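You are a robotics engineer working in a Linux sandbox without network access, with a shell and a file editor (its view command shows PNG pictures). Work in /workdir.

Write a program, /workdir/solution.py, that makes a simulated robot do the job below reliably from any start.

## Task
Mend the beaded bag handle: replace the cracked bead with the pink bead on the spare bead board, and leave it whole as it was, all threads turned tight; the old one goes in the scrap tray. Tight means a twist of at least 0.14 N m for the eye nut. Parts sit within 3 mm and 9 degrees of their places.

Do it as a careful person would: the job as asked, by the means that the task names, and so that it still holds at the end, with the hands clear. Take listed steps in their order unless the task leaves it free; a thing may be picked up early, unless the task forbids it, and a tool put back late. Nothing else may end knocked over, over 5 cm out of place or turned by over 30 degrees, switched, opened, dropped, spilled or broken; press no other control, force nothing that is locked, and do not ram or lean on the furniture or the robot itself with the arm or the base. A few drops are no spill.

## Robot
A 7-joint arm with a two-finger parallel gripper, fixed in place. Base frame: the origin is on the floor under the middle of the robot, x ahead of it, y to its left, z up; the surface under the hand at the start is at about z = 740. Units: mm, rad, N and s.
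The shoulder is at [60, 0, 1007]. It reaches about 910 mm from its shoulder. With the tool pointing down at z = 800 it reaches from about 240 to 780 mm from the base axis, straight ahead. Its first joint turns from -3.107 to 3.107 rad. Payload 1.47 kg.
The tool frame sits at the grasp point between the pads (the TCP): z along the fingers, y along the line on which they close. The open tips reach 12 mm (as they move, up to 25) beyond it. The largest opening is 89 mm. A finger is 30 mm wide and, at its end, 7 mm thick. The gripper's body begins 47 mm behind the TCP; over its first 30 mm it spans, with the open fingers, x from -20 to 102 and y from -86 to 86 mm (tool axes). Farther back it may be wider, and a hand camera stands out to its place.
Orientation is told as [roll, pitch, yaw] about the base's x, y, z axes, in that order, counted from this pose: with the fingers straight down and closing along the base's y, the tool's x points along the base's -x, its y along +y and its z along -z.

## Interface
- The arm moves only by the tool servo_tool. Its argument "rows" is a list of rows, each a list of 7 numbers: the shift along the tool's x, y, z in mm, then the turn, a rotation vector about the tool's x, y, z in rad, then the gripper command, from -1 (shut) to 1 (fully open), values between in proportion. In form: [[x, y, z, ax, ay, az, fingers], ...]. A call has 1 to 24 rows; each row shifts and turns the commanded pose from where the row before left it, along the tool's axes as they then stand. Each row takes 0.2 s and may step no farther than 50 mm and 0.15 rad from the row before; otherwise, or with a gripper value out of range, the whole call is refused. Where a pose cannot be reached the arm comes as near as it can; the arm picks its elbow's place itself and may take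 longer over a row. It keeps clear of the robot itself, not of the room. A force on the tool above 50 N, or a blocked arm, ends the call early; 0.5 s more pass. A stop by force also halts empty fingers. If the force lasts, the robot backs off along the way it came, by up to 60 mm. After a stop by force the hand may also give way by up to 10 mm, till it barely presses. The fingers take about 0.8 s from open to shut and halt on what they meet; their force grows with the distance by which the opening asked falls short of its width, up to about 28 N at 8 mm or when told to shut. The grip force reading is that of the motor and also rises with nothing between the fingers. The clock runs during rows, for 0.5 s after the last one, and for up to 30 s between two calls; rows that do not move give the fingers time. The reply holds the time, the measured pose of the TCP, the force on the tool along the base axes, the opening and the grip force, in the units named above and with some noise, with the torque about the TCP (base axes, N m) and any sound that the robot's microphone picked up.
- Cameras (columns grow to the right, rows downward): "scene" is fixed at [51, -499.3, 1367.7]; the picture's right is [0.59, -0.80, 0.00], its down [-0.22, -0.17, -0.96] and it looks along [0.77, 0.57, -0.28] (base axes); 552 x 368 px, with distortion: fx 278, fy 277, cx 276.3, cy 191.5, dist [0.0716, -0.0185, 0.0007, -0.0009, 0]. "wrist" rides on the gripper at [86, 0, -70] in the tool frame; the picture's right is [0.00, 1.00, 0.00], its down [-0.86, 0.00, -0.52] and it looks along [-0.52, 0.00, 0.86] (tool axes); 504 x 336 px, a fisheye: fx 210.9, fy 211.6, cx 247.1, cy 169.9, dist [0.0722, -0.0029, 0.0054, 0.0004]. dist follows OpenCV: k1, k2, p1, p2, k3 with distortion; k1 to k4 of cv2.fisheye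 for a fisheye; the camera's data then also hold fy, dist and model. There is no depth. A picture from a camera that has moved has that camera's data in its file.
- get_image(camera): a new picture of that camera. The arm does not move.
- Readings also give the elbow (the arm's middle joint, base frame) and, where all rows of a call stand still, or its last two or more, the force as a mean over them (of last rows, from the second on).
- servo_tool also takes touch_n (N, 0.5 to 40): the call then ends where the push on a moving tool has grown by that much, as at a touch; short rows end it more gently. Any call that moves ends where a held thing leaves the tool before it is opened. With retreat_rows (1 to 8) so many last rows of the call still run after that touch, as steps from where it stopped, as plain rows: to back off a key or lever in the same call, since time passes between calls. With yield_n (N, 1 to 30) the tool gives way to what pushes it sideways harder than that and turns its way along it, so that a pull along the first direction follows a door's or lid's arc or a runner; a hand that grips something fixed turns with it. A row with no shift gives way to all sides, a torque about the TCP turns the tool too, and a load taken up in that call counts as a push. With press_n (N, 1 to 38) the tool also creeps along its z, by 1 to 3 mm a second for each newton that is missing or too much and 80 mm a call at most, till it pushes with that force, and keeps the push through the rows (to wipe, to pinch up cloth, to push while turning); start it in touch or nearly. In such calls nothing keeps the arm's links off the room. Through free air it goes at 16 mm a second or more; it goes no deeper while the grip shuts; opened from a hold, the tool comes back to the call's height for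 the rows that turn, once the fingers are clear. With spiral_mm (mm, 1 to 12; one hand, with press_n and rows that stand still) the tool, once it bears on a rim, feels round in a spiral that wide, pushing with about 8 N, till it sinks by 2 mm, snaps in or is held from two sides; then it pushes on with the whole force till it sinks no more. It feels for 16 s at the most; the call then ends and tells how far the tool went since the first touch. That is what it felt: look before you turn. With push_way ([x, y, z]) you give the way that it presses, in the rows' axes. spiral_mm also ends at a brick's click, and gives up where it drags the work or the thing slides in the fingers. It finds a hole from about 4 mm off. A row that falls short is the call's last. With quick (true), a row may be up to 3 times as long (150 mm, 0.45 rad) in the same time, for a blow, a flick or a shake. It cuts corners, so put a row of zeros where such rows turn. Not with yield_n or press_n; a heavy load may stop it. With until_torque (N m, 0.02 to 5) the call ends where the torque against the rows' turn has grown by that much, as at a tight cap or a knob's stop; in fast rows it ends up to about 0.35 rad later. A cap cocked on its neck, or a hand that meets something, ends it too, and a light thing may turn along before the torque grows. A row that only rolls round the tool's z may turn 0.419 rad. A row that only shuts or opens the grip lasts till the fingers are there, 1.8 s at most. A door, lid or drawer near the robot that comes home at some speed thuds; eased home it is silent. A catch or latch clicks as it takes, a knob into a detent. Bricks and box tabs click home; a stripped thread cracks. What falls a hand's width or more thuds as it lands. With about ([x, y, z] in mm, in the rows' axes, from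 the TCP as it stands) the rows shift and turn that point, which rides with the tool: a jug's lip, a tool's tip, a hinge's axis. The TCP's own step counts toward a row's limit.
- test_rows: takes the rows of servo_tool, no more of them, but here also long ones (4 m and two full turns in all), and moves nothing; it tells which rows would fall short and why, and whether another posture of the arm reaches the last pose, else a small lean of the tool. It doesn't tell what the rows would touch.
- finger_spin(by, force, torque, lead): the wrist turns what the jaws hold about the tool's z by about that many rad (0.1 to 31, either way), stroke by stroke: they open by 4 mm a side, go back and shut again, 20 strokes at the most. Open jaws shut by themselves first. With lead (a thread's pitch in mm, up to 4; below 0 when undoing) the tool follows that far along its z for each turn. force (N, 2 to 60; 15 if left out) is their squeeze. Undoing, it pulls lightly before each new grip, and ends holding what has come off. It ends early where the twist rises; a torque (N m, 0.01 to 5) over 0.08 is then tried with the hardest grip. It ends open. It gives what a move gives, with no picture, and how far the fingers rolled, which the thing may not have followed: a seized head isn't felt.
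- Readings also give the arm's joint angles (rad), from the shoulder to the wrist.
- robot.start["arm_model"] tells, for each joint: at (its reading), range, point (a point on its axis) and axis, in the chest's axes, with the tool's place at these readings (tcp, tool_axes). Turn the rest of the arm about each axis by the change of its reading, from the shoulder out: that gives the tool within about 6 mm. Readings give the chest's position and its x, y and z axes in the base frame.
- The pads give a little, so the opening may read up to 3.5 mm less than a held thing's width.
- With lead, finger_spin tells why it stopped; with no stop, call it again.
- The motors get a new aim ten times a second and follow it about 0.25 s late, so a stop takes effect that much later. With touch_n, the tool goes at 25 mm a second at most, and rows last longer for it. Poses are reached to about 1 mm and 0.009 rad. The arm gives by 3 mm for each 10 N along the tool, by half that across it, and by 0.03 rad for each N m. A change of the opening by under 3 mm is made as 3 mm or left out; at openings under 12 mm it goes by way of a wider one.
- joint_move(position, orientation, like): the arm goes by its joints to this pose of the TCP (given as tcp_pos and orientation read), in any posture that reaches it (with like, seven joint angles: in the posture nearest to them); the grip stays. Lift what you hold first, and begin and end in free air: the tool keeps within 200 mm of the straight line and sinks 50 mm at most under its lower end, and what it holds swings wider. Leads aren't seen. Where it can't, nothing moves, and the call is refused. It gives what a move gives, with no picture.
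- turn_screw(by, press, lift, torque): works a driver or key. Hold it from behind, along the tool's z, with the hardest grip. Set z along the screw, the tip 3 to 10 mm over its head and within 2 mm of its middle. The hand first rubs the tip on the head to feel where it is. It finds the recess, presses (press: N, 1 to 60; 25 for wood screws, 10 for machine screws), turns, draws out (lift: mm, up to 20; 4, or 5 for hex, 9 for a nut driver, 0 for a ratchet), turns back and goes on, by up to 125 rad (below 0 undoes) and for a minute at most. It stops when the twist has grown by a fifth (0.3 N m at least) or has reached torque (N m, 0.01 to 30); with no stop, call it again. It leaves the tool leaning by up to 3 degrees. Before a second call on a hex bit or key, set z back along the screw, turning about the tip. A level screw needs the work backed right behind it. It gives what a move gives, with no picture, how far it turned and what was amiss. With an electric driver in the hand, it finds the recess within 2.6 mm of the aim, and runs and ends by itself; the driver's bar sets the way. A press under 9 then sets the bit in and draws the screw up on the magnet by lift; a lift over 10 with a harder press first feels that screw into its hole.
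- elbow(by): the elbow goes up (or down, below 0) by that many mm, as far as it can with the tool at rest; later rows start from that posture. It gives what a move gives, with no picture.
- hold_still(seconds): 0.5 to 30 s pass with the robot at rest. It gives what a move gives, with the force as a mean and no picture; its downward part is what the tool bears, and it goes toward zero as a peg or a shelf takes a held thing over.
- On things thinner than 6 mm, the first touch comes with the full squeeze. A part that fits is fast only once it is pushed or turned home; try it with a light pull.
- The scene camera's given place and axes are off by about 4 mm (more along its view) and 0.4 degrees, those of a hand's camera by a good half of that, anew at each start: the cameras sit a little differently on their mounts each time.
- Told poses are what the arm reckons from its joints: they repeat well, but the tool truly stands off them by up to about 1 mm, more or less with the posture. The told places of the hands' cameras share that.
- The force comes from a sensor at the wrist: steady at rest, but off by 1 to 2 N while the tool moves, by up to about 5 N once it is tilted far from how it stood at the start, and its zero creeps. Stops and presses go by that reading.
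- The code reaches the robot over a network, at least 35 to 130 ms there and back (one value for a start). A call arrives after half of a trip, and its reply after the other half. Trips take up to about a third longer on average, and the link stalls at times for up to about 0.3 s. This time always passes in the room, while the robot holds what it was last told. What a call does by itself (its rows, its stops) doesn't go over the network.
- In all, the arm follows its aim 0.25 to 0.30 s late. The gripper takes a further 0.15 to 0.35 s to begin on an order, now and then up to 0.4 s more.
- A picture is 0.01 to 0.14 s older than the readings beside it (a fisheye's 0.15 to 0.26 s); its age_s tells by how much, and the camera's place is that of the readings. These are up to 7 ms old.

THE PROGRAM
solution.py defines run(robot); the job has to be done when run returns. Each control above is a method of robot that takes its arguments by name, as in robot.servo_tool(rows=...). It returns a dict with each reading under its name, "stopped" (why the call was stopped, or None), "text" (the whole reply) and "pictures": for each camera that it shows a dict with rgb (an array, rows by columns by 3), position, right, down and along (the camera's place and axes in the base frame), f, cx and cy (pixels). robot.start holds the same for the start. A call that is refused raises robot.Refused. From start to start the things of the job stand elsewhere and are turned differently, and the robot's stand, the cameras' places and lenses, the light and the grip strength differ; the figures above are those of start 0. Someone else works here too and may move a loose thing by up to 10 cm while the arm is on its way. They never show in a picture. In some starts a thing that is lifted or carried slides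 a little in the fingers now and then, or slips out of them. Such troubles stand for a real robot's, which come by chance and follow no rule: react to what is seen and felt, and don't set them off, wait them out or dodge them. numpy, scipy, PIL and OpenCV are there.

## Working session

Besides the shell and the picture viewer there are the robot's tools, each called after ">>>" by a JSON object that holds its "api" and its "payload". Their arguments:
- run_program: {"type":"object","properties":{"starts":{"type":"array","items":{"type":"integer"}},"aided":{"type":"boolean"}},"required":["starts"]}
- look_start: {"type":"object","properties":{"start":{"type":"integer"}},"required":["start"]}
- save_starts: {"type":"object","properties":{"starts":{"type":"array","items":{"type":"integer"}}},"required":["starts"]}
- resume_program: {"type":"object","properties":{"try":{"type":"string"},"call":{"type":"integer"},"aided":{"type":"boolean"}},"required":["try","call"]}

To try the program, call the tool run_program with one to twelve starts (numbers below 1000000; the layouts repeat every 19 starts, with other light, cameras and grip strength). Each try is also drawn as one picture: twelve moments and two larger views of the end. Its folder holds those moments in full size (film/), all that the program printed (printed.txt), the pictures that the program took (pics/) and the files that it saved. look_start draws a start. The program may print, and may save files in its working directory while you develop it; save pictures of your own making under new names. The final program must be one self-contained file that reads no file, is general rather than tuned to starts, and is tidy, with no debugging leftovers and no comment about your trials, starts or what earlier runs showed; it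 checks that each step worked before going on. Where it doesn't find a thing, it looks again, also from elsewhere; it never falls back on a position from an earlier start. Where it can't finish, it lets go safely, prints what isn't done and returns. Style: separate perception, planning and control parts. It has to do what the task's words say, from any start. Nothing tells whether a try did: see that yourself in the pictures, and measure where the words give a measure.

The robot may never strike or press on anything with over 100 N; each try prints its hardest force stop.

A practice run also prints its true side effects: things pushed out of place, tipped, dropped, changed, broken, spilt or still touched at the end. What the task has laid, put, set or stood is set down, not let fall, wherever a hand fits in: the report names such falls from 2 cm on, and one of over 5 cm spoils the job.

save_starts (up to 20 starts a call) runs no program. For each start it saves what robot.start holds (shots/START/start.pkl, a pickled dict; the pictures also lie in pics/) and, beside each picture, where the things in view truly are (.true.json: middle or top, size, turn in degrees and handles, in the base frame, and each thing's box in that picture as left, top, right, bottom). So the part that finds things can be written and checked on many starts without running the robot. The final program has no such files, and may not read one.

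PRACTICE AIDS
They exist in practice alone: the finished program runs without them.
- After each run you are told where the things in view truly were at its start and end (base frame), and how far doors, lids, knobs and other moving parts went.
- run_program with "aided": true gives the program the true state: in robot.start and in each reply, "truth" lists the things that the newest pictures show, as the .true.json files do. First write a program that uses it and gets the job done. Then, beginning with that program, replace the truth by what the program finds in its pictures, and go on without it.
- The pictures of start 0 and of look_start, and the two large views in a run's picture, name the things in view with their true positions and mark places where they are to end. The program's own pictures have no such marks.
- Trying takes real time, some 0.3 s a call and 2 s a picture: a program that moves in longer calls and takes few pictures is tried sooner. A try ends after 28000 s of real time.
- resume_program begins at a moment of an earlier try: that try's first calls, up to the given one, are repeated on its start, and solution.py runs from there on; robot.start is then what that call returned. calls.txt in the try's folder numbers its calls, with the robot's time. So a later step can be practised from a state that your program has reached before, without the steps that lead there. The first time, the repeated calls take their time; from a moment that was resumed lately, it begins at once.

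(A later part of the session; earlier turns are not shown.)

```bash
cd /workdir && sed -n 400,760p src/3_control.py; cat dev/debug_tail.py; cat dev/exp_drops.py
```

```text
        start = Pose.placing(tips, at(bench.rod, bench.top_z + 12), along_axis(bench.nut.angle, bench.rod, 0.0), 0.0)
        self.scout.travel(start)
        hand.open(0.0)
        touched = hand.feel(start.shifted(z=-20.0))
        height = hand.measured.point(tips)[2]
        hand.move(start)
        if not touched or abs(height - bench.top_z) > 8:
            raise Setback("the top of the handle was not felt where it should be")
        return height

    def _carry(self, part, deliver):
        """Take a part from wherever it is, and hand it to the next step."""
        bench = self.bench
        try:
            if deliver == self._scrap:
                self.scout.find_scrap_tray()
            if part in bench.on_rod and self._take_from_rod(part):
                deliver()
            elif deliver == self._park:                # it is off the rod already
                self.scout.locate(part)
            else:
                self._take_from_table(part)
                deliver()
        except Setback:
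            over_rod = any(np.linalg.norm(pose.tcp[:2] - bench.rod) < 25 for pose in self.hand.trail)
            if self.hand.hold is None and part.xy is None and over_rod and part not in bench.on_rod:
                bench.on_rod.append(part)              # it may have dropped onto the rod; a grip will tell
            raise

    # ---- taking ----

    def _shut(self, part, grip, foot, axis):
        """Close the fingers on a part; tells whether they hold it."""
        hand = self.hand
        if not hand.shut_on(grip):
            hand.open(grip.opening)
            return False
        to_tool, to_middle = hand.measured.axes.T, axis * part.kind.height / 2
        middle = to_tool @ (foot + to_middle - hand.measured.tcp) * [1.0, 0.0, 1.0]      # the pads centre it
        hand.hold = Hold(part, grip, middle - to_tool @ to_middle, to_tool @ axis, min(hand.gap, grip.width))
        part.xy = None
        return True

    def _lower_to(self, pose):
        """Bring the open fingers down around a part."""
        for force in (4.0, 6.0):
            if not self.hand.feel(pose, force, step=5.0):
                return
        self.planner.blocked.append(pose)
        raise Blocked("the fingers met something on their way down")

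    def _take_from_rod(self, part):
        """Grip the top part of the handle; False if it is not there."""
        hand, bench = self.hand, self.bench
        if self._unscrew() if part is bench.nut else self._pinch_on_rod(part):
            return True
        hand.move(hand.pose.above(bench.cruise_z))
        bench.on_rod.remove(part)
        return False

    def _pinch_on_rod(self, part):
        bench = self.bench
        over_tip = pinch(part.kind, at(bench.rod, bench.rod_tip_z + 16), self.heading)
        xy, match = fit_rod_tip(self.scout.look_from(over_tip.pose, over_tip.opening), bench.rod, bench.rod_tip_z)
        if match > 0.7:
            self.rod_sightings.append(xy)
            bench.rod = np.median(self.rod_sightings, axis=0)
        foot = at(bench.rod, bench.seat_z(part))
        grip = pinch(part.kind, foot, self.heading)
        self._lower_to(grip.pose)
        return self._shut(part, grip, foot, UP)

    def _take_from_table(self, part):
        """Pick up a loose part; set it down and take it anew until it is held ready for the rod."""
        for _ in range(8):
            self.scout.locate(part)
            grip = self.planner.pick(part)
            if (grip is None or self.misses >= 2) and self._make_room(part):
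                continue
            if grip is None:
                raise GiveUp(f"the hand cannot get at the {part.name}")
            self.misses += 1
            self._pick(part, grip)
            self.misses = 0
            if grip.ready:
                return
            self._park()
        raise Setback(f"no good grip on the {part.name}")

    def _pick(self, part, grip):
        hand = self.hand
        self.scout.travel(grip.pose.shifted(z=HOVER))
        hand.open(grip.opening)
        self._lower_to(grip.pose)
        if grip.ready:
            self._centre_on(part, grip)
        if not self._shut(part, grip, *part_frame(part)):
            raise Setback(f"the fingers missed the {part.name}")
        hand.move(hand.pose.shifted(z=HOVER), step=10.0)

    def _centre_on(self, part, grip):
        """Look at the part between the open fingers; a bead is seen well enough there to correct the aim."""
        seen, match = fit_part([self.hand.look()], part, 5.0)
        shift = seen.xy - part.xy
        if match < 0.8 or np.linalg.norm(shift) > 4:
            raise Setback(f"the {part.name} is not between the fingers")
        if part.kind is not NUT:
            part.xy = seen.xy
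            if np.linalg.norm(shift) > 1:
                self.hand.move(grip.pose.shifted(shift))

    def _make_room(self, part):
        """Draw a part, or else one that crowds it, to a roomier place; False if neither can be done."""
        hand = self.hand
        for each in [part] + self.bench.parts_around(part, 50.0):
            plan = self.planner.drag(each)
            if plan is not None:
                break
        else:
            return False
        pose, shift = plan
        self.misses = 0
        self.scout.travel(pose.shifted(z=HOVER))
        hand.open(0.0)
        hand.feel(pose.shifted(z=8.0), 5.0, step=5.0)
        hand.feel(pose.shifted(z=-4.0), 3.0)
        hand.move(hand.pose.shifted(z=-0.7), hand.pose.shifted(shift, -0.7), step=3.0)
        hand.move(hand.pose.shifted(z=HOVER), step=10.0)
        each.xy = each.xy + shift
        self.scout.locate(each)
        return True

    # ---- setting down ----

    def _lift_off_rod(self):
        hand, bench = self.hand, self.bench
        part = hand.hold.part
        if part in bench.on_rod:
            hand.move(hand.pose.shifted(z=bench.rod_tip_z + TIP_CLEARANCE - self._foot_z()), step=8.0)
            bench.on_rod.remove(part)

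    def _set_down(self, pose, resting):
        """Lower the held part until it is felt to stand, and let go."""
        hand = self.hand
        part, opening = hand.hold.part, hand.hold.grip.opening
        self.scout.travel(pose.shifted(z=HOVER))
        hand.feel(pose.shifted(z=8.0), 5.0, step=5.0)
        for force in (2.5, 5.0):
            touched = hand.feel(pose.shifted(z=-5.0), force)
            height = hand.measured.tcp[2] - pose.tcp[2]
            if touched and height < 3:
                break
        if not touched or height > 16:
            raise Setback(f"the {part.name} did not come down on the floor of its place")
        hand.open(opening)
        part.rest_as(resting)
        hand.move(hand.pose.shifted(z=HOVER), step=12.0)

    def _park(self):
        self._lift_off_rod()
        plan = self.planner.parking(self.hand.hold)
        if plan is None:
            raise GiveUp(f"there is no free place for the {self.hand.hold.part.name}")
        self._set_down(*plan)

    def _scrap(self):
        part = self.hand.hold.part
        self._lift_off_rod()
        plan = self.planner.scrapping(self.hand.hold)
        if plan is None:
            raise GiveUp("the hand cannot get into the scrap tray")
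        self._set_down(*plan)
        if not self._in_scrap_tray(part):
            raise Setback(f"the {part.name} is not in the scrap tray")

    def _in_scrap_tray(self, part):
        self.scout.locate(part)
        self.scout.find_scrap_tray()
        return self.bench.scrap_tray.depth(part.xy) > TRAY_WALL

    # ---- onto the rod ----

    def _over_rod(self, z, heading, tilt, aside=(0.0, 0.0)):
        """The pose that has the held part's foot on the rod's line at a height."""
        return Pose.placing(self.hand.hold.foot, at(self.bench.rod + aside, z), heading, tilt)

    def _foot_z(self):
        return self.hand.measured.point(self.hand.hold.foot)[2]

    def _check_hold(self):
        """How far the held part sits from where it was gripped (tool frame); it must not be far."""
        hold = self.hand.hold
        view = self.hand.look()
        shift, match = fit_body([view], [view.mask(hold.part.kind.colour)], hold.part.kind,
                                view.tcp + view.tool @ hold.foot, view.tool @ hold.axis, 6.0)
        if match < 0.8 or np.linalg.norm(shift) > 3:
            raise Setback(f"the {hold.part.name} has slid in the fingers")
        return view.tool.T @ at(shift, 0.0)

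    def _slip_over_tip(self):
        """Lower the held bead over the rod's tip, trying places around it while it stands on the tip."""
        hand, bench = self.hand, self.bench
        for aside in TIP_SEARCH:
            hand.move(self._over_rod(bench.rod_tip_z + TIP_CLEARANCE, self.heading, LEAN, aside))
            hand.feel(self._over_rod(bench.rod_tip_z - 12, self.heading, LEAN, aside), 2.5)
            if self._foot_z() < bench.rod_tip_z - 6:
                bench.on_rod.append(hand.hold.part)
                return
            hand.move(hand.pose.shifted(z=8.0))
        raise Setback(f"the {hand.hold.part.name} does not go onto the rod")

    def _thread(self):
        hand, bench = self.hand, self.bench
        hold = hand.hold
        seat = bench.seat_z(hold.part)
        if hold.part in bench.on_rod:
            hand.move(hand.pose.shifted(z=8.0), step=4.0)
        else:
            self.scout.travel(self._over_rod(bench.rod_tip_z + TIP_CLEARANCE, self.heading, LEAN))
            hold.foot += self._check_hold()
            self._slip_over_tip()
        for force in (3.0, 4.5, 6.0):
            if self._foot_z() > seat + 9:
                hand.feel(self._over_rod(seat + 7, self.heading, LEAN), force + 2, step=5.0)
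            touched = hand.feel(self._over_rod(seat - 8, self.heading, LEAN), force)
            if self._foot_z() < seat + 2:
                break
        if not touched or self._foot_z() > seat + 10:
            raise Setback(f"the {hold.part.name} did not come to rest on its seat")
        hand.open(hold.grip.opening)
        hand.move(hand.pose.above(bench.cruise_z), step=20.0)

    # ---- the nut ----

    def _open_around_eye(self, heading):
        """Bring the open fingers around the eye of the nut on the rod; gives the grip to take."""
        hand, bench = self.hand, self.bench
        grip = eye_grip(self._nut_foot(), heading)
        if hand.pose.tilt < 0.05 and np.linalg.norm(hand.pose.tcp - grip.pose.tcp) < 6:
            hand.open(grip.opening)
            hand.move(grip.pose, turn=self.FAST)
        else:
            self.scout.travel(grip.pose.above(bench.cruise_z))
            hand.open(grip.opening)
            self._lower_to(grip.pose)
        return grip

    def _nut_foot(self):
        return at(self.bench.rod, self.bench.seat_z(self.bench.nut) + self.nut_turns * THREAD_PITCH)

    def _turn_nut(self, angle, step, **stops):
        """Turn the held nut along its thread (above 0 undoes it); tells whether a stop ended the turn."""
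        hand, before = self.hand, self.hand.pose.swing
        try:
            return hand.twist(angle, angle / (2 * math.pi) * THREAD_PITCH, step, **stops)
        finally:
            self.nut_turns += (hand.pose.swing - before) / (2 * math.pi)
            self.bench.nut.angle = hand.pose.heading

    def _comes_free(self, empty_force):
        """Pull lightly on the nut: it comes alone, or the loose handle hangs on and is put back."""
        hand, start = self.hand, self.hand.pose
        for rise in (4.0, 8.0, 12.0):
            hand.move(start.shifted(z=rise), step=1.0)
            if empty_force - hand.rest() > self.HEAVY:
                hand.move(start, step=1.0)
                return False
        return True

    def _threaded_turns(self):
        return (self.bench.rod_tip_z - THREAD_LEAD_IN - self.bench.seat_z(self.bench.nut)) / THREAD_PITCH

    def _unscrew(self):
        """Undo the nut in half turns and end holding it; False if it is not on the rod."""
        hand, bench = self.hand, self.bench
        full = self._threaded_turns()
        for _ in range(round(2 * full) + 8):
            grip = self._open_around_eye(along_axis(bench.nut.angle, bench.rod, -0.3))
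            may_come_off = self.nut_turns > full - 1.2
            empty_force = hand.rest() if may_come_off else None
            if not self._shut(bench.nut, grip, self._nut_foot(), UP):
                return False
            self._turn_nut(math.pi / 2 - hand.pose.swing, self.SLOW if may_come_off or self.nut_turns < 0.2 else self.FAST)
            self.nut_turns = min(self.nut_turns, full)
            if may_come_off and self._comes_free(empty_force):
                return True
        raise GiveUp("the eye nut does not come off")

    def _start_thread(self):
        """Set the held nut on the rod's tip and turn it, trying places around, until its thread bites."""
        hand, bench = self.hand, self.bench
        heading = along_axis(self.eye_angle + self.WIND_UP, bench.rod, 1.0)
        for aside in TIP_SEARCH[:7]:
            self._lift_off_rod()
            self.scout.travel(self._over_rod(bench.rod_tip_z + TIP_CLEARANCE, heading, 0.0, aside))
            self._check_hold()
            empty_force = hand.rest() + self.NUT_WEIGHT
            bench.on_rod.append(bench.nut)
            bench.nut.angle, self.nut_turns = heading, self._threaded_turns()
            hand.feel(self._over_rod(bench.rod_tip_z - THREAD_LEAD_IN - 3, heading, 0.0, aside), 2.5)
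            self._turn_nut(-math.pi / 2 - hand.pose.swing, self.SLOW)
            if not self._comes_free(empty_force):
                return
        self._lift_off_rod()
        raise Setback("the nut's thread does not bite")

    def _screw_on(self):
        hand, bench = self.hand, self.bench
        self._start_thread()
        for _ in range(round(2 * self._threaded_turns()) + 6):
            grip = self._open_around_eye(along_axis(bench.nut.angle, bench.rod, math.pi / 2))
            nearly_home = self.nut_turns < 0.9
            empty_torque = hand.torque() if nearly_home else hand.readings["wrist_torque"][2]
            if not self._shut(bench.nut, grip, self._nut_foot(), UP):
                raise Setback("the fingers missed the nut's eye")
            snug = self._turn_nut(-math.pi / 2 - hand.pose.swing, self.SLOW if nearly_home else self.FAST, until_torque=0.08)
            if snug and self._tighten(empty_torque):
                break
        else:
            raise Setback("the nut does not get tight")
        hand.open(EYE_OPENING)
        hand.move(hand.pose.above(bench.cruise_z), step=10.0)
        self.nut_turns = 0.0
        if abs(self._feel_handle_top() - bench.top_z) > 1.5:
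            raise Setback("the handle is not as long as it was")

    def _tighten(self, empty_torque):
        """Turn the snug nut on in small steps; tells whether it got tight within this stroke."""
        hand = self.hand
        while hand.pose.swing > -2.6:
            torque = hand.torque() - empty_torque
            if torque >= self.TIGHT:
                print(f"the eye nut is tight at {torque:.2f} N m")
                return True
            self._turn_nut(-float(np.clip(2 * (self.TIGHT - torque), 0.05, 0.15)), 0.04)
        return False


def run(robot):
    mender = Mender(robot)
    for phase, failure in ((mender.mend, "giving up:"), (mender.stand_clear, "could not stand clear:")):
        try:
            phase()
        except Exception as trouble:      # whatever it is, the hand must still let go and say what is left
            print(failure, trouble)
    print("not done: " + "; ".join(mender.to_do) if mender.to_do else "the handle is mended")


# ---- development only ----
import pickle as _pickle, sys as _sys
np.set_printoptions(precision=1, suppress=True, linewidth=200)
_log = open("log.txt", "w")
def _say(*a, _p=print): _p(*a, file=_log, flush=True)
_n = [0]; _calls = [0]
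_look = Hand.look
def _look2(self):
    self.rest()
    r = self.robot.get_image(camera="wrist"); pic = r["pictures"]["wrist"]
    who = "/".join(_sys._getframe(i).f_code.co_name for i in (3, 2, 1))
    d = {k: v for k, v in self.readings.items() if k not in ("pictures", "truth", "text")}
    d.update(pic=pic, truth=r.get("truth", []), tag=who, camera=(self.camera.place, self.camera.axes, self.camera.tint),
             hold=None if self.hold is None else (self.hold.part.name, self.hold.foot.copy(), self.hold.axis.copy()))
    _pickle.dump(d, open(f"snap_{_n[0]:03d}.pkl", "wb"))
    _say(f"LOOK {_n[0]} {who} t={d['time']} tcp={d['tcp_pos']} q={np.array(d['joint angles'])}")
    if self.hold is not None:
        foot = self.measured.point(self.hold.foot); mid = foot + self.measured.axes @ self.hold.axis * (NUT_HEIGHT if self.hold.part.kind is NUT else self.hold.part.kind.height) / 2
        for t in d["truth"]:
            if "centre" in t and "rod" not in t["name"] and np.linalg.norm(np.array(t["centre"]) - mid) < 15:
                _say("   held truth", t["name"], np.array(t["centre"]) - mid, {k: t[k] for k in ("tilt", "yaw") if k in t})
    _n[0] += 1; _look2.truth = d["truth"]
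    return View(self.camera, pic, self.readings)
Hand.look = _look2
def _trace(owner, name, show=lambda a, r: r):
    f = globals()[name] if owner is None else getattr(owner, name)
    def g(*a, **k):
        try: r = f(*a, **k)
        except Exception as e:
            _say(" ", name, "raised", repr(e)); raise
        s = show(a, r)
        if s is not None: _say(" ", name, s)
        return r
    if owner is None: globals()[name] = g
    else: setattr(owner, name, g)
def _near(xy):
    T = [t for t in getattr(_look2, "truth", []) if "centre" in t]
    if not T: return ""
    t = min(T, key=lambda t: np.linalg.norm(np.array(t["centre"][:2]) - xy))
    return f"| truth {t['name']} err {xy - np.array(t['centre'][:2])} z {t['centre'][2]} yaw {t.get('yaw')} tilt {t.get('tilt')}"
def _part(p): return "None" if p is None else f"{p.name} {p.xy} floor {p.floor:.0f} {p.stance} {math.degrees(p.angle):.0f} {_near(p.xy)}"
_trace(None, "recognise", lambda a, r: _part(r))
_trace(None, "fit_rod_tip", lambda a, r: f"{r[0]} {r[1]:.2f} {_near(r[0])}")
_trace(None, "crack_strength", lambda a, r: f"{r:.3f}")
_trace(None, "find_mount_error")
_trace(None, "find_eye_angle", lambda a, r: f"{math.degrees(r):.0f}")
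_trace(None, "fit_body", lambda a, r: f"{a[2].name} {r[0]} {r[1]:.2f}" if _sys._getframe(2).f_code.co_name == "_check_hold" or _sys._getframe(3).f_code.co_name in ("_centre_on", "measure_handle") else None)
_trace(Hand, "feel", lambda a, r: f"{r} off {a[0].measured.tcp - a[1].tcp} F {a[0].readings['contact_force']}" if r else None)
_trace(Hand, "shut_on", lambda a, r: None if r and a[1].width == 6 else f"{r} {a[0].gap} of {a[1].width}")
_trace(Hand, "torque", lambda a, r: f"{r} heading {math.degrees(a[0].pose.heading):.0f}")
_trace(Hand, "_take", lambda a, r: f"STOP {a[1]['stopped']} {a[1].get('heard', '')}" if (a[1]["stopped"] and "as much as was asked" not in a[1]["stopped"]) or a[1].get("heard") else None)
_trace(Hand, "move", lambda a, r: None)
_trace(Hand, "rest", lambda a, r: f"{r}" if _sys._getframe(2).f_code.co_name in ("_comes_free", "_start_thread") else None)
_trace(Mender, "_comes_free", lambda a, r: f"{r} empty {a[1]} turns {a[0].nut_turns:.2f}")
_trace(Mender, "_feel_handle_top", lambda a, r: f"{r:.2f}")
_trace(Mender, "_slip_over_tip", lambda a, r: f"in at {a[0]._foot_z():.1f}")
_trace(Mender, "_carry", lambda a, r: f"=== {a[1].name} {a[2].__name__} t={a[0].hand.readings['time']}")
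_trace(Planner, "pick", lambda a, r: "None" if r is None else f"swing {r.pose.swing:.2f} tilt {r.pose.tilt:.2f} ready {r.ready} width {r.width} open {r.opening:.0f} z {r.pose.tcp[2]:.0f} {r.release.stance}")
_trace(Planner, "drag", lambda a, r: f"{a[1].name} " + ("None" if r is None else f"swing {r[0].swing:.2f} tilt {r[0].tilt:.2f} from {a[1].xy} to {a[1].xy + r[1]}"))
_trace(Scout, "untwist_arm", lambda a, r: f"{a[0].hand.angles}")
_trace(None, "fit_any_stance", lambda a, r: f"{r[0].kind.name} {r[0].stance} {r[0].xy} {r[1]:.2f}")
_trace(Planner, "_set_down", lambda a, r: "None" if r is None else f"{r[1].xy} floor {r[1].floor:.0f} swing {r[0].swing:.2f} tilt {r[0].tilt:.2f} {r[1].stance}")
_trace(Hand, "raise_elbow", lambda a, r: f"{np.array(a[0].readings['joint angles'])} off {a[0].measured.tcp - a[0].pose.tcp}")

# ---- development only: take the handle apart, then let parts fall on purpose to practise finding them again ----
CYCLES = 11
def run(robot):
    import builtins, traceback
    rng = np.random.default_rng(int(robot.start["pictures"]["wrist"]["rgb"].sum()))
    globals()["print"] = lambda *a: _say("  PRINT", *a)
    m = Mender(robot); b, h = m.bench, m.hand
    m._with_retries(m._size_up)
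    parts = list(reversed(b.on_rod[2:]))
    for part in parts: m._with_retries(m._carry, part, m._park)
    everything = list(parts)
    parts = [parts[0]] * 3 + [parts[1], parts[2], parts[3], parts[4], parts[4], parts[4], parts[5]]
    good = bad = 0
    for cycle in range(CYCLES):
        part = parts[rng.integers(len(parts))]; state = [0]
        def deliver():
            if state[0]: return m._park()
            state[0] = 1; m.nut_turns = m._threaded_turns()
            target = m._over_rod(b.rod_tip_z + TIP_CLEARANCE, m.heading, h.pose.tilt)
            poses = [h.pose]
            for w in route(h.pose, target, b.cruise_z) + [target]: poses += path(poses[-1], w, 35.0, 0.12)
            poses = poses[1:]; k = int(rng.integers(0, max(1, len(poses) - 3))); row0 = h._row; n = [0]; wide = h.hold.gap + 8
            def row(*a):
                r = row0(*a)
                if n[0] >= k: r[6] = 2 * wide / FULL_GAP - 1
                n[0] += 1
                return r
            h._row = row
            _say(f"DROP {cycle} {part.name} near {poses[min(k + 2, len(poses) - 1)].tcp} t={h.readings['time']}")
            try: h._follow(poses)
            finally: del h._row
            h._take(robot.servo_tool(rows=[h._row()] * 5))
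        t0 = h.readings["time"]
        try:
            m._with_retries(m._carry, part, deliver); good += 1
            _say(f"CYCLE {cycle} {part.name} ok {h.readings['time'] - t0:.0f} s")
        except Exception as e:
            bad += 1
            _say(f"CYCLE {cycle} {part.name} FAILED {e!r}", "" if isinstance(e, GiveUp) else traceback.format_exc())
            parts = [p for p in parts if p is not part]
            if part in b.on_rod: b.on_rod.remove(part)
            try: m._recover()
            except GiveUp: break
            m.scout.overview(0.5 * (b.rod + b.bead_tray.xy))
            T = [t for t in _look2.truth if "centre" in t and t["centre"][2] < 770 and t["name"] == part.name]
            T = [t for t in T if all(np.linalg.norm(o.xy - t["centre"][:2]) > 12 for o in b.loose_parts(without=part))]
            part.xy = np.array(T[0]["centre"][:2]) if T else None
            _say("   true place", T[:1]); m.misses = 0
            if not parts: break
    builtins.print("good", good, "bad", bad)
```

```bash
cd /workdir && cat /tmp/lib.py; echo ------; cat /tmp/scan.py; echo ------; cat /tmp/cr5.py; echo -----; cat dev/show.py; cat dev/cyc.py; cat dev/sub.py; ls runs
```

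```text
import pickle,time,glob,json
exec(''.join(open(f).read() for f in sorted(glob.glob('/workdir/src/[0-9]_*.py'))))
np.set_printoptions(precision=1,suppress=True,linewidth=220)
def L(f): return pickle.load(open(f,'rb'))
def start(s): return L(f'/workdir/shots/{s}/start.pkl')
def cam0(s):
    d=start(s); return Camera.as_told(d['pictures']['wrist'],d)
------
exec(open('/tmp/lib.py').read())
idx=[]
for r in sorted(glob.glob('runs/0[12]*_start*')):
    if int(r[5:8])<14: continue
    for f in sorted(glob.glob(r+'/snap_*.pkl')):
        d=L(f); idx.append(dict(f=f,tag=d['tag'],tcp=d['tcp_pos'],truth=[{k:t[k] for k in('name','centre','yaw','tilt')} for t in d['truth'] if 'centre' in t and 'tilt' in t]))
pickle.dump(idx,open('/tmp/idx.pkl','wb')); print(len(idx))
for e in idx:
    if e['tag'].startswith('overview'):
        for t in e['truth']:
            if t['name']=='cream bead' and t['centre'][2]<757.5: print(e['f'][5:],np.array(e['tcp']),t['centre'],t['tilt'])
------
exec(open('/tmp/lib.py').read())
idx=L('/tmp/idx.pkl'); ims=[]
for e in idx:
    T=[t for t in e['truth'] if t['name']=='cream bead' and t['centre'][2]<757.5]
    if not T or e['tag'].startswith('overview'): continue
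    t=T[0]; c=np.array(t['centre'])
    if np.linalg.norm(c[:2]-e['tcp'][:2])>200: continue
    d=L(e['f']); v=View(Camera(*d['camera']),d['pic'],d)
    if v.sample(v.free,c[None])[0]<0.9: continue
    p=Part(CREAM,'c',c[:2],740); a,ma=fit_part([v],p,9.0); b,mb=fit_lying([v],p)
    print(e['f'][5:],c,t['tilt'],int(np.linalg.norm(c[:2]-v.eye[:2])),int(v.eye[2]),'up',round(ma,2),'ly',round(mb,2))
    u,w=v.project(c).astype(int); im=np.pad(d['pic']['rgb'],((50,50),(50,50),(0,0)))[w:w+100,u:u+100]; ims.append(cv2.resize(im,None,fx=2,fy=2,interpolation=cv2.INTER_CUBIC))
ims=ims[:14]; ims+=[ims[0]*0]*(14-len(ims))
cv2.imwrite('/tmp/a.png',np.vstack([np.hstack(ims[:7]),np.hstack(ims[7:])])[...,::-1])
-----
import sys
exec(open('/tmp/lib.py').read())
# usage: show.py out cols scale crop run:idx,idx ...   (draws the held part's model)
out,cols,S,crop=sys.argv[1],int(sys.argv[2]),float(sys.argv[3]),sys.argv[4]
KINDS={'teal bead':TEAL,'pink bead':PINK,'spare bead':PINK,'cracked bead':PINK,'cream bead':CREAM,'spacer bead':SPACER,'eye nut':NUT}
ims=[]
for a in sys.argv[5:]:
    run,idx=a.split(':')
    for i in idx.split(','):
        d=L(f'/workdir/runs/{run}/snap_{int(i):03d}.pkl'); v=View(Camera(*d['camera']),d['pic'],d)
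        rgb=d['pic']['rgb'].astype(float); rgb=np.clip(255*(rgb/np.percentile(rgb,99.5))**0.75,0,255).astype(np.uint8)
        im=cv2.resize(rgb,None,fx=S,fy=S,interpolation=cv2.INTER_CUBIC)
        if d['hold']:
            n,f,ax=d['hold']; o=Outline(v,body_points(KINDS[n],v.tcp+v.tool@f,v.tool@ax))
            for p in o.pixels: cv2.circle(im,tuple(int(x) for x in (p+0.5)*S),1,(0,255,0),-1)
        if crop!='-':
            l,t,r,b=[int(int(x)*S) for x in crop.split(',')]; im=im[t:b,l:r].copy()
        cv2.putText(im,f'{run[4:]}:{i}',(3,14),0,0.5,(255,255,0),1); ims.append(im)
while len(ims)%cols: ims.append(ims[0]*0)
cv2.imwrite(out,np.vstack([np.hstack(ims[i:i+cols]) for i in range(0,len(ims),cols)])[...,::-1])
import sys,re
run,cyc=sys.argv[1],int(sys.argv[2]); mx=int(sys.argv[3]) if len(sys.argv)>3 else 60
L=open(f'runs/{run}/log.txt').read().split('\n')
end=[i for i,l in enumerate(L) if l.startswith(f'CYCLE {cyc} ')][0]
st=[i for i,l in enumerate(L[:end]) if l.startswith(f'DROP {cyc} ')]
st=st[0] if st else max([0]+[i for i,l in enumerate(L[:end]) if l.startswith('CYCLE')])
out=[l.replace('look_from/_look2','')[:200] for l in L[st:end+1] if 'raised' not in l and ('fit_any' not in l or len(sys.argv)>4)]
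print('\n'.join(out[:mx])); 
if len(out)>mx: print('...',len(out)-mx,'more;',out[-1])
def sub(p, pairs):
    p='/workdir/'+p; s=open(p).read()
    for a,b in pairs:
        assert s.count(a)==1,(p,a,s.count(a))
        s=s.replace(a,b)
    open(p,'w').write(s)
002_start0
003_start0
004_start2
005_start0
006_start0
007_start0
008_start0
009_start0
010_start0
011_start0
012_start10
012_start11
012_start13
012_start14
012_start16
012_start4
012_start7
013_start0
014_start0
015_start102
015_start105
015_start107
015_start108
015_start109
015_start111
015_start97
015_start99
016_start191
016_start193
016_start195
016_start196
016_start198
016_start199
016_start201
016_start204
016_start205
016_start206
016_start207
016_start208
017_start204
018_start204
019_start196
019_start204
019_start215
019_start223
020_start228
020_start229
020_start231
020_start233
020_start237
020_start238
020_start240
020_start242
021_start240
022_start240
023_start247
023_start252
023_start259
023_start261
024_start247
024_start252
024_start259
024_start261
025_start266
025_start271
025_start278
025_start280
```

```bash
cd /workdir && python3 dev/cyc.py 025_start271 5 120 x
```

```text
DROP 5 cream bead near [556.6 326.2 989. ] t=1007.3
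  _take STOP None thud
  PRINT setback: the cream bead slipped out of the fingers
LOOK 65 _pinch_on_rod/ t=1018.1 tcp=[544.8, 153.2, 976.9] q=[ 0.6 -0.1 -0.1  2.3 -1.1  0.8  1.8]
  fit_rod_tip [551.2 149.7] 1.19 | truth cracked bead err [ 1.2 -0.3] z 811.0 yaw -89.0 tilt 0
  shut_on False 5.8 of 32.0
LOOK 66 overview/ t=1034.0 tcp=[481.3, 164.8, 1050.8] q=[ 0.8 -0.3 -0.3  2.1 -0.3  1.1  0.8]
LOOK 67 _inspect/ t=1041.2 tcp=[594.8, 209.9, 818.7] q=[ 0.7  0.5 -0.1  2.  -1.2  0.8  2.2]
  fit_any_stance cream bead lying [609.2 213.9] 0.59
  recognise None
  fit_any_stance cream bead lying [609.2 213.7] 0.59
  recognise None
LOOK 68 _inspect/ t=1053.1 tcp=[698.1, 40.2, 822.8] q=[-0.1  0.7 -0.1  1.6  1.   1.1 -2.1]
  fit_any_stance cream bead lying [712.9  19.4] 0.53
  recognise None
  fit_any_stance cream bead lying [691.4  58.6] 0.67
  recognise None
LOOK 69 _inspect/ t=1064.8 tcp=[588.6, 17.0, 818.7] q=[ 0.4  0.3 -0.2  2.2 -1.5  0.6  2.3]
  fit_any_stance cream bead lying [596.3  19.3] 0.57
  recognise None
  fit_any_stance cream bead lying [597.3  22. ] 0.57
  recognise None
LOOK 70 _inspect/ t=1071.4 tcp=[579.3, 193.4, 834.0] q=[ 0.7  0.8 -0.   1.4 -0.7  1.5  2.4]
  fit_any_stance cream bead lying [608.8 213.4] 0.64
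  recognise None
  fit_any_stance cream bead lying [565.4 172.2] 0.62
  recognise None
LOOK 71 overview/ t=1078.7 tcp=[398.3, 142.1, 1049.8] q=[ 0.7 -0.6 -0.2  2.4 -0.3  1.1  0.8]
LOOK 72 _inspect/ t=1086.3 tcp=[594.4, -13.4, 819.2] q=[ 0.3  0.3 -0.2  2.2 -1.5  0.6  2.3]
  fit_any_stance cream bead lying [606.  -26.1] 0.53
  recognise None
  fit_any_stance cream bead lying [605.9 -22.9] 0.53
  recognise None
LOOK 73 _inspect/ t=1094.1 tcp=[495.6, 178.7, 818.6] q=[ 0.5  0.2  0.1  2.4 -1.5  0.7  2.4]
  fit_any_stance cream bead lying [501.6 130.1] 0.63
  recognise None
  fit_any_stance cream bead lying [502.  173.7] 0.55
  recognise None
LOOK 74 overview/ t=1100.6 tcp=[507.7, -29.2, 1050.5] q=[ 0.5 -0.3 -0.4  2.1 -0.3  1.1  0.8]
LOOK 75 _inspect/ t=1109.1 tcp=[614.8, 188.8, 818.8] q=[ 0.7  0.7 -0.2  1.6 -0.7  1.2  2.2]
  fit_any_stance cream bead lying [583.7 205.3] 0.80
  recognise None
  fit_any_stance cream bead lying [603.4 172.2] 0.36
  recognise None
LOOK 76 overview/ t=1116.8 tcp=[381.3, 334.5, 1050.1] q=[ 0.9 -0.2 -0.   2.1 -0.2  1.1  0.7]
LOOK 77 _inspect/ t=1124.6 tcp=[569.6, 211.2, 819.4] q=[ 0.7  0.4 -0.1  2.1 -1.2  0.8  2.2]
  fit_any_stance cream bead lying [609.1 213.9] 0.69
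  recognise None
  fit_any_stance cream bead lying [579.2 207. ] 0.70
  recognise None
LOOK 78 _inspect/ t=1131.2 tcp=[496.3, 336.7, 818.5] q=[ 0.8  0.3  0.   2.2 -1.7  0.6  2.3]
  fit_any_stance cream bead lying [504.3 307.2] 0.47
  recognise None
  fit_any_stance cream bead lying [504.3 329.1] 0.36
  recognise None
LOOK 79 overview/ t=1137.9 tcp=[643.1, 211.0, 1050.5] q=[ 0.4  0.3 -0.1  1.5 -0.1  1.1  0.6]
LOOK 80 _inspect/ t=1145.6 tcp=[623.4, 203.7, 818.8] q=[ 0.8  0.7 -0.3  1.7 -0.8  0.9  2.1]
  fit_any_stance cream bead lying [609.3 213.7] 0.67
  recognise None
  fit_any_stance cream bead lying [613.2 202.9] 0.30
  recognise None
LOOK 81 _inspect/ t=1151.3 tcp=[599.2, 193.8, 819.0] q=[ 0.8  0.6 -0.3  1.8 -0.9  0.9  2.2]
  fit_any_stance cream bead lying [609.2 213.4] 0.65
  recognise None
  fit_any_stance cream bead lying [599.2 175. ] 0.50
  recognise None
  raise_elbow [-0.1 -0.6 -0.1  2.4 -0.2  1.1  0.6] off [ 0.1 -0.1  0.2]
LOOK 82 overview/ t=1160.4 tcp=[410.2, -101.1, 1050.8] q=[-0.1 -0.6 -0.1  2.4 -0.2  1.1  0.6]
  raise_elbow [-0.5 -0.5 -0.5  2.5  0.2  1.8 -2.6] off [0.3 0.6 0.5]
LOOK 83 _inspect/ t=1174.2 tcp=[190.8, -86.4, 864.2] q=[-0.5 -0.3 -0.5  2.7  0.2  1.4 -2.8]
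  fit_any_stance cream bead upright [169.5 -60.3] 0.59
  recognise None
  fit_any_stance cream bead lying [180.7 -91.2] 0.51
  recognise None
  raise_elbow [-0.6 -0.3  0.6  2.5 -0.9  0.6  1.6] off [-0.4 -0.2 -0.1]
LOOK 84 _inspect/ t=1188.2 tcp=[514.0, -108.6, 819.5] q=[-0.7  0.2  0.6  2.5 -1.6  0.7  2.4]
  fit_any_stance cream bead lying [518.2 -71.3] 0.58
  recognise None
  fit_any_stance cream bead lying [ 518.1 -104.6] 0.35
  recognise None
  raise_elbow [ 0.7 -0.5  0.4  2.3  0.   1.1  0.6] off [ 0.6 -0.7 -0.1]
LOOK 85 overview/ t=1198.8 tcp=[254.6, 336.8, 1050.2] q=[ 0.7 -0.5  0.4  2.3  0.   1.1  0.6]
  raise_elbow [ 1.  -0.3  0.7  2.3 -0.5  1.5  2.2] off [ 0.5 -0.2 -0.3]
LOOK 86 _inspect/ t=1208.1 tcp=[143.5, 314.8, 818.7] q=[ 1.   0.2  0.8  2.4 -0.8  1.3  2.7]
  fit_any_stance cream bead lying [124.8 310.7] 0.58
  recognise None
  fit_any_stance cream bead lying [157.6 300.6] 0.33
  recognise None
  PRINT setback: the arm fell short of a pose
  raise_elbow [ 2.2 -0.4 -0.5  2.2 -0.4  1.2  1. ] off [-1.7 -0.2 -0.2]
LOOK 87 overview/ t=1222.7 tcp=[84.1, 413.3, 1050.1] q=[ 2.2 -0.4 -0.5  2.2 -0.4  1.2  1. ]
  PRINT setback: the arm fell short of a pose
LOOK 88 overview/ t=1232.3 tcp=[-3.3, 421.9, 1050.3] q=[ 2.2 -0.4 -0.4  2.2 -0.4  1.1  1. ]
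LOOK 89 _inspect/ t=1240.1 tcp=[37.3, 529.7, 818.5] q=[ 2.1  0.4 -0.3  2.2 -1.3  0.6  2.3]
  fit_any_stance cream bead lying [ 18.5 503.4] 0.36
  recognise None
  fit_any_stance cream bead lying [ 38.7 546.6] 0.31
  recognise None
LOOK 90 _inspect/ t=1247.7 tcp=[94.7, 594.2, 818.8] q=[ 2.   0.5 -0.4  2.  -1.2  0.6  2.1]
  fit_any_stance cream bead lying [ 86.1 633.2] 0.38
  recognise None
  fit_any_stance cream bead lying [ 97.  596.7] 0.26
  recognise None
LOOK 91 _inspect/ t=1254.8 tcp=[28.4, 484.2, 818.8] q=[ 2.1  0.3 -0.3  2.4 -1.4  0.7  2.3]
  fit_any_stance cream bead lying [ 14.8 453.7] 0.33
  recognise None
  fit_any_stance cream bead lying [ 21.6 485. ] 0.31
  recognise None
  PRINT setback: the arm fell short of a pose
LOOK 92 overview/ t=1264.2 tcp=[-55.6, 418.7, 1050.2] q=[ 2.4 -0.3 -0.4  2.2 -0.4  1.1  0.9]
  PRINT setback: the arm fell short of a pose
LOOK 93 overview/ t=1274.3 tcp=[-137.3, 430.3, 1050.8] q=[ 2.7 -0.2 -0.6  2.1 -0.3  1.1  0.9]
LOOK 94 _inspect/ t=1282.1 tcp=[4.0, 609.6, 819.0] q=[ 2.2  0.6 -0.5  1.9 -1.1  0.5  2. ]
  fit_any_stance cream bead lying [ -6.3 637.1] 0.33
  recognise None
  fit_any_stance cream bead lying [  9.8 623.8] 0.32
  recognise None
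  raise_elbow [ 1.1  0.7  1.6  2.1 -1.5  1.4  1.9] off [-0.   0.9 -0.4]
LOOK 95 _inspect/ t=1292.1 tcp=[-270.5, 437.3, 819.1] q=[ 1.4  0.9  1.2  2.1 -1.8  1.4  2.2]
  fit_any_stance cream bead lying [-279.3  491.3] 0.30
... 39 more; CYCLE 5 cream bead FAILED GiveUp('the hand could not be freed') 
```

```bash
cd /workdir && python3 /tmp/scan.py | head -70 && python3 /tmp/cr5.py
```

```text
2533
024_start247/snap_021.pkl [ 579.   258.4 1049.6] [682.0, 345.0, 756.0] 0
024_start247/snap_025.pkl [ 392.8  185.5 1049.8] [682.0, 345.0, 756.0] 0
024_start247/snap_029.pkl [ 630.4   65.  1051.8] [682.0, 345.0, 756.0] 0
024_start247/snap_033.pkl [ 468.7  427.1 1049.2] [682.0, 345.0, 756.0] 0
024_start261/snap_022.pkl [ 534.4 -359.7 1049.9] [614.0, -663.0, 755.0] 90
024_start261/snap_026.pkl [ 373.1 -241.4 1049.2] [614.0, -663.0, 755.0] 90
024_start261/snap_030.pkl [ 398.1 -507.  1050.4] [614.0, -663.0, 755.0] 90
024_start261/snap_034.pkl [ 618.5 -177.3 1049.5] [614.0, -663.0, 755.0] 90
024_start261/snap_038.pkl [ 580.7 -394.5 1050. ] [614.0, -663.0, 755.0] 90
024_start261/snap_041.pkl [ 223.6 -384.6 1049.6] [614.0, -663.0, 755.0] 90
024_start261/snap_045.pkl [ 442.1  -45.6 1051.6] [614.0, -663.0, 755.0] 90
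024_start261/snap_049.pkl [ 231.7 -663.3 1050.5] [614.0, -663.0, 755.0] 90
024_start261/snap_050.pkl [ 699.9   32.2 1051.5] [614.0, -663.0, 755.0] 90
024_start261/snap_055.pkl [ 534.4 -359.3 1049.4] [614.0, -663.0, 755.0] 90
024_start261/snap_068.pkl [ 534.4 -360.5 1050.9] [614.0, -663.0, 755.0] 90
024_start261/snap_092.pkl [ 534.5 -359.4 1050.9] [614.0, -663.0, 755.0] 90
024_start261/snap_100.pkl [ 533.9 -359.6 1050.8] [614.0, -663.0, 755.0] 90
024_start261/snap_107.pkl [ 535.2 -359.5 1049.3] [614.0, -663.0, 755.0] 90
024_start261/snap_114.pkl [ 374.  -240.8 1050.5] [614.0, -663.0, 755.0] 90
024_start261/snap_136.pkl [ 534.9 -360.3 1050.6] [614.0, -663.0, 755.0] 90
024_start261/snap_143.pkl [ 535. -360. 1050.] [614.0, -663.0, 755.0] 90
024_start261/snap_150.pkl [ 642.9 -254.4 1049.7] [614.0, -663.0, 755.0] 90
024_start261/snap_182.pkl [ 535.  -359.9 1050.1] [614.0, -663.0, 755.0] 90
024_start261/snap_189.pkl [ 534.7 -359.7 1050.1] [614.0, -663.0, 755.0] 90
025_start266/snap_049.pkl [ 578.8  258.8 1050.8] [634.0, 645.0, 755.0] 90
025_start266/snap_054.pkl [ 392.5  184.1 1048.8] [634.0, 645.0, 755.0] 90
025_start266/snap_059.pkl [ 630.8   65.8 1050.3] [634.0, 645.0, 755.0] 90
025_start266/snap_063.pkl [ 468.6  427.4 1049.1] [634.0, 645.0, 755.0] 90
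025_start266/snap_068.pkl [ 641.8  284.1 1050.1] [634.0, 645.0, 755.0] 90
025_start266/snap_071.pkl [ 433.7  -15.4 1048.5] [634.0, 645.0, 755.0] 90
025_start266/snap_075.pkl [ 263.4  345.5 1051.2] [634.0, 645.0, 755.0] 90
025_start266/snap_079.pkl [ 682.5 -163.1 1050.3] [634.0, 645.0, 755.0] 90
025_start266/snap_083.pkl [ 337.8  613.8 1049.4] [634.0, 645.0, 755.0] 90
025_start266/snap_085.pkl [ 600.3  363.4 1048.4] [634.0, 645.0, 755.0] 90
025_start266/snap_089.pkl [ 578.8  259.  1050. ] [634.0, 645.0, 755.0] 90
025_start266/snap_103.pkl [ 586.   256.6 1050.2] [634.0, 645.0, 755.0] 90
025_start266/snap_109.pkl [ 586.1  255.5 1050. ] [634.0, 645.0, 755.0] 90
025_start266/snap_115.pkl [ 585.9  256.5 1049.8] [634.0, 645.0, 755.0] 90
025_start266/snap_127.pkl [ 585.9  256.1 1049.9] [634.0, 645.0, 755.0] 90
025_start266/snap_134.pkl [ 579.   258.5 1050. ] [634.0, 645.0, 755.0] 90
025_start271/snap_066.pkl [ 481.3  164.8 1050.8] [608.0, 214.0, 755.0] 90
025_start271/snap_071.pkl [ 398.3  142.1 1049.8] [608.0, 214.0, 755.0] 90
025_start271/snap_074.pkl [ 507.7  -29.2 1050.5] [608.0, 214.0, 755.0] 90
025_start271/snap_076.pkl [ 381.3  334.5 1050.1] [608.0, 214.0, 755.0] 90
025_start271/snap_079.pkl [ 643.1  211.  1050.5] [608.0, 214.0, 755.0] 90
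025_start271/snap_082.pkl [ 410.2 -101.1 1050.8] [608.0, 214.0, 755.0] 90
025_start271/snap_085.pkl [ 254.6  336.8 1050.2] [608.0, 214.0, 755.0] 90
025_start271/snap_087.pkl [  84.1  413.3 1050.1] [608.0, 214.0, 755.0] 90
025_start271/snap_088.pkl [  -3.3  421.9 1050.3] [608.0, 214.0, 755.0] 90
025_start271/snap_092.pkl [ -55.6  418.7 1050.2] [608.0, 214.0, 755.0] 90
025_start271/snap_093.pkl [-137.3  430.3 1050.8] [608.0, 214.0, 755.0] 90
025_start271/snap_098.pkl [-130.9  401.9 1050. ] [608.0, 214.0, 755.0] 90
025_start271/snap_099.pkl [-139.4  398.7 1049.8] [608.0, 214.0, 755.0] 90
025_start278/snap_049.pkl [ 481.5  120.6 1050.4] [710.0, 329.0, 755.0] 90
025_start278/snap_054.pkl [ 409.4  106.9 1050.7] [710.0, 329.0, 755.0] 90
025_start278/snap_058.pkl [ 490.1  -74.4 1050.3] [710.0, 329.0, 755.0] 90
025_start278/snap_061.pkl [ 396.5  297.6 1049.7] [710.0, 329.0, 755.0] 90
025_start278/snap_066.pkl [ 648.5  153.2 1049.5] [710.0, 329.0, 755.0] 90
025_start278/snap_071.pkl [ 398.  -139.7 1050.4] [710.0, 329.0, 755.0] 90
025_start278/snap_074.pkl [ 277.   317.8 1051.1] [710.0, 329.0, 755.0] 90
025_start278/snap_075.pkl [  74.   416.2 1050. ] [710.0, 329.0, 755.0] 90
025_start278/snap_077.pkl [  -2.1  422.4 1050.3] [710.0, 329.0, 755.0] 90
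025_start278/snap_082.pkl [  -2.4  422.7 1050.5] [710.0, 329.0, 755.0] 90
025_start278/snap_083.pkl [ -82.6  413.4 1050. ] [710.0, 329.0, 755.0] 90
025_start278/snap_085.pkl [-305.9  290.8 1049.6] [710.0, 329.0, 755.0] 90
025_start278/snap_087.pkl [-290.9  305.7 1050. ] [710.0, 329.0, 755.0] 90
025_start278/snap_091.pkl [-331.8  261.3 1049.4] [710.0, 329.0, 755.0] 90
025_start278/snap_093.pkl [-373.8  196.8 1050.2] [710.0, 329.0, 755.0] 90
025_start278/snap_094.pkl [ 505.6  223.2 1051.1] [710.0, 329.0, 755.0] 90
024_start247/snap_023.pkl [682. 345. 756.] 0 13 927 up 0.95 ly 0.34
024_start247/snap_032.pkl [682. 345. 756.] 0 106 972 up 1.22 ly 0.82
024_start247/snap_034.pkl [682. 345. 756.] 0 2 927 up 0.89 ly 0.39
024_start247/snap_035.pkl [682. 345. 756.] 0 4 927 up 0.96 ly 0.38
024_start247/snap_036.pkl [682. 345. 756.] 0 4 883 up 1.22 ly 0.6
024_start261/snap_024.pkl [ 614. -663.  755.] 90 169 929 up 0.65 ly 0.81
024_start261/snap_025.pkl [ 614. -663.  755.] 90 57 930 up 0.55 ly 0.88
024_start261/snap_031.pkl [ 614. -663.  755.] 90 175 929 up 0.75 ly 0.83
024_start261/snap_032.pkl [ 614. -663.  755.] 90 168 929 up 0.63 ly 0.76
024_start261/snap_033.pkl [ 614. -663.  755.] 90 156 929 up 0.51 ly 0.78
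024_start261/snap_040.pkl [ 614. -663.  755.] 90 173 929 up 0.68 ly 0.75
025_start266/snap_064.pkl [634. 645. 755.] 90 18 933 up 0.68 ly 0.89
025_start266/snap_065.pkl [634. 645. 755.] 90 7 933 up 0.64 ly 0.72
025_start266/snap_086.pkl [634. 645. 755.] 90 113 932 up 0.77 ly 1.33
025_start266/snap_087.pkl [634. 645. 755.] 90 112 887 up 0.63 ly 1.14
025_start266/snap_090.pkl [634. 645. 755.] 90 181 931 up 0.48 ly 1.07
025_start266/snap_091.pkl [634. 645. 755.] 90 187 931 up 0.47 ly 0.63
025_start266/snap_093.pkl [634. 645. 755.] 90 162 932 up 0.5 ly 1.07
025_start266/snap_095.pkl [634. 645. 755.] 90 191 934 up 0.48 ly 1.05
025_start271/snap_067.pkl [608. 214. 755.] 90 12 927 up 0.4 ly 0.59
025_start271/snap_068.pkl [608. 214. 755.] 90 190 931 up 0.48 ly 0.97
025_start271/snap_070.pkl [608. 214. 755.] 90 41 942 up 0.45 ly 0.64
025_start271/snap_073.pkl [608. 214. 755.] 90 112 927 up 0.5 ly 0.67
025_start271/snap_075.pkl [608. 214. 755.] 90 34 927 up 0.59 ly 0.79
025_start271/snap_077.pkl [608. 214. 755.] 90 33 927 up 0.45 ly 0.69
025_start271/snap_078.pkl [608. 214. 755.] 90 158 926 up 0.36 ly 0.79
025_start271/snap_080.pkl [608. 214. 755.] 90 26 927 up 0.52 ly 0.67
025_start271/snap_081.pkl [608. 214. 755.] 90 28 927 up 0.45 ly 0.65
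025_start278/snap_050.pkl [710. 329. 755.] 90 27 930 up 0.64 ly 0.85
025_start278/snap_062.pkl [710. 329. 755.] 90 82 930 up 0.96 ly 1.24
025_start278/snap_067.pkl [710. 329. 755.] 90 2 930 up 0.6 ly 0.87
025_start278/snap_068.pkl [710. 329. 755.] 90 28 930 up 0.72 ly 0.88
025_start278/snap_069.pkl [710. 329. 755.] 90 33 930 up 0.58 ly 0.81
025_start278/snap_070.pkl [710. 329. 755.] 90 189 935 up 0.69 ly 1.16
025_start278/snap_095.pkl [710. 329. 755.] 90 163 933 up 0.72 ly 1.03
025_start278/snap_096.pkl [710. 329. 755.] 90 163 888 up 0.64 ly 0.98
025_start278/snap_101.pkl [710. 329. 755.] 90 155 933 up 0.69 ly 0.94
025_start278/snap_102.pkl [710. 329. 755.] 90 158 888 up 0.69 ly 0.92
025_start278/snap_103.pkl [710. 329. 755.] 90 84 931 up 0.72 ly 1.0
025_start278/snap_104.pkl [710. 329. 755.] 90 80 885 up 0.61 ly 0.94
025_start278/snap_107.pkl [710. 329. 755.] 90 127 930 up 0.71 ly 1.0
025_start278/snap_108.pkl [710. 329. 755.] 90 119 930 up 0.72 ly 0.96
025_start278/snap_109.pkl [710. 329. 755.] 90 105 934 up 0.76 ly 1.02
025_start278/snap_110.pkl [710. 329. 755.] 90 106 934 up 0.72 ly 1.1
025_start278/snap_111.pkl [710. 329. 755.] 90 120 930 up 0.72 ly 0.95
025_start278/snap_112.pkl [710. 329. 755.] 90 163 933 up 0.72 ly 0.98
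025_start278/snap_113.pkl [710. 329. 755.] 90 179 932 up 0.68 ly 1.08
025_start278/snap_114.pkl [710. 329. 755.] 90 120 885 up 0.6 ly 0.93
025_start278/snap_115.pkl [710. 329. 755.] 90 162 933 up 0.73 ly 1.02
025_start278/snap_116.pkl [710. 329. 755.] 90 162 888 up 0.67 ly 0.96
025_start278/snap_119.pkl [710. 329. 755.] 90 136 934 up 0.75 ly 0.96
025_start278/snap_120.pkl [710. 329. 755.] 90 133 933 up 0.75 ly 0.95
025_start278/snap_121.pkl [710. 329. 755.] 90 118 930 up 0.72 ly 0.99
025_start278/snap_122.pkl [710. 329. 755.] 90 164 930 up 0.77 ly 0.92
025_start278/snap_123.pkl [710. 329. 755.] 90 135 933 up 0.66 ly 0.91
025_start278/snap_124.pkl [710. 329. 755.] 90 135 933 up 0.66 ly 0.92
025_start278/snap_125.pkl [710. 329. 755.] 90 138 888 up 0.6 ly 0.94
025_start278/snap_126.pkl [710. 329. 755.] 90 177 932 up 0.69 ly 1.11
025_start278/snap_129.pkl [710. 329. 755.] 90 183 931 up 0.66 ly 1.09
025_start278/snap_130.pkl [710. 329. 755.] 90 178 931 up 0.67 ly 1.09
025_start278/snap_131.pkl [710. 329. 755.] 90 163 933 up 0.71 ly 1.01
025_start278/snap_133.pkl [710. 329. 755.] 90 179 931 up 0.67 ly 1.07
025_start278/snap_136.pkl [712. 331. 755.] 90 66 927 up 0.83 ly 1.1
025_start278/snap_138.pkl [712. 331. 755.] 90 34 927 up 0.75 ly 0.99
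025_start278/snap_140.pkl [712. 331. 755.] 90 34 928 up 0.76 ly 0.97
025_start278/snap_141.pkl [712. 331. 755.] 90 6 931 up 0.66 ly 0.99
025_start278/snap_144.pkl [712. 332. 755.] 90 35 927 up 0.77 ly 0.98
025_start278/snap_145.pkl [712. 332. 755.] 90 35 927 up 0.74 ly 0.98
025_start278/snap_154.pkl [712. 332. 755.] 90 35 927 up 0.76 ly 1.05
025_start278/snap_155.pkl [714. 335. 755.] 90 154 931 up 0.72 ly 1.12
025_start278/snap_156.pkl [714. 335. 755.] 90 135 932 up 0.68 ly 1.02
025_start278/snap_157.pkl [714. 335. 755.] 90 118 859 up 0.6 ly 1.2
025_start278/snap_158.pkl [714. 335. 755.] 90 185 932 up 0.7 ly 1.1
025_start278/snap_161.pkl [714. 335. 755.] 90 169 932 up 0.71 ly 1.07
025_start278/snap_162.pkl [714. 335. 755.] 90 163 931 up 0.72 ly 1.05
025_start278/snap_163.pkl [714. 335. 755.] 90 168 933 up 0.81 ly 1.06
025_start278/snap_164.pkl [714. 335. 755.] 90 123 930 up 0.73 ly 1.02
025_start278/snap_165.pkl [714. 335. 755.] 90 111 933 up 0.73 ly 1.04
025_start278/snap_166.pkl [714. 335. 755.] 90 112 934 up 0.73 ly 0.97
025_start278/snap_167.pkl [714. 335. 755.] 90 167 860 up 0.63 ly 0.83
025_start278/snap_168.pkl [714. 335. 755.] 90 111 933 up 0.8 ly 1.09
025_start278/snap_169.pkl [714. 335. 755.] 90 112 889 up 0.61 ly 0.95
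025_start278/snap_172.pkl [714. 335. 755.] 90 121 933 up 0.82 ly 1.18
025_start278/snap_173.pkl [714. 335. 755.] 90 109 933 up 0.78 ly 1.07
025_start278/snap_174.pkl [714. 335. 755.] 90 122 930 up 0.73 ly 0.95
025_start278/snap_175.pkl [714. 335. 755.] 90 109 889 up 0.6 ly 0.95
025_start280/snap_065.pkl [ 516. -145.  755.] 90 21 927 up 0.44 ly 0.65
025_start280/snap_069.pkl [ 516. -145.  755.] 90 3 927 up 0.41 ly 0.62
025_start280/snap_086.pkl [ 516. -145.  755.] 90 164 927 up 0.6 ly 0.93
025_start280/snap_091.pkl [ 516. -145.  755.] 90 22 926 up 0.56 ly 0.72
```

```bash
cd /workdir && python3 dev/show.py /tmp/a.png 3 1.1 - 025_start271:66,67,77 025_start280:65,69 025_start278:67
```

```text
(no output)
```

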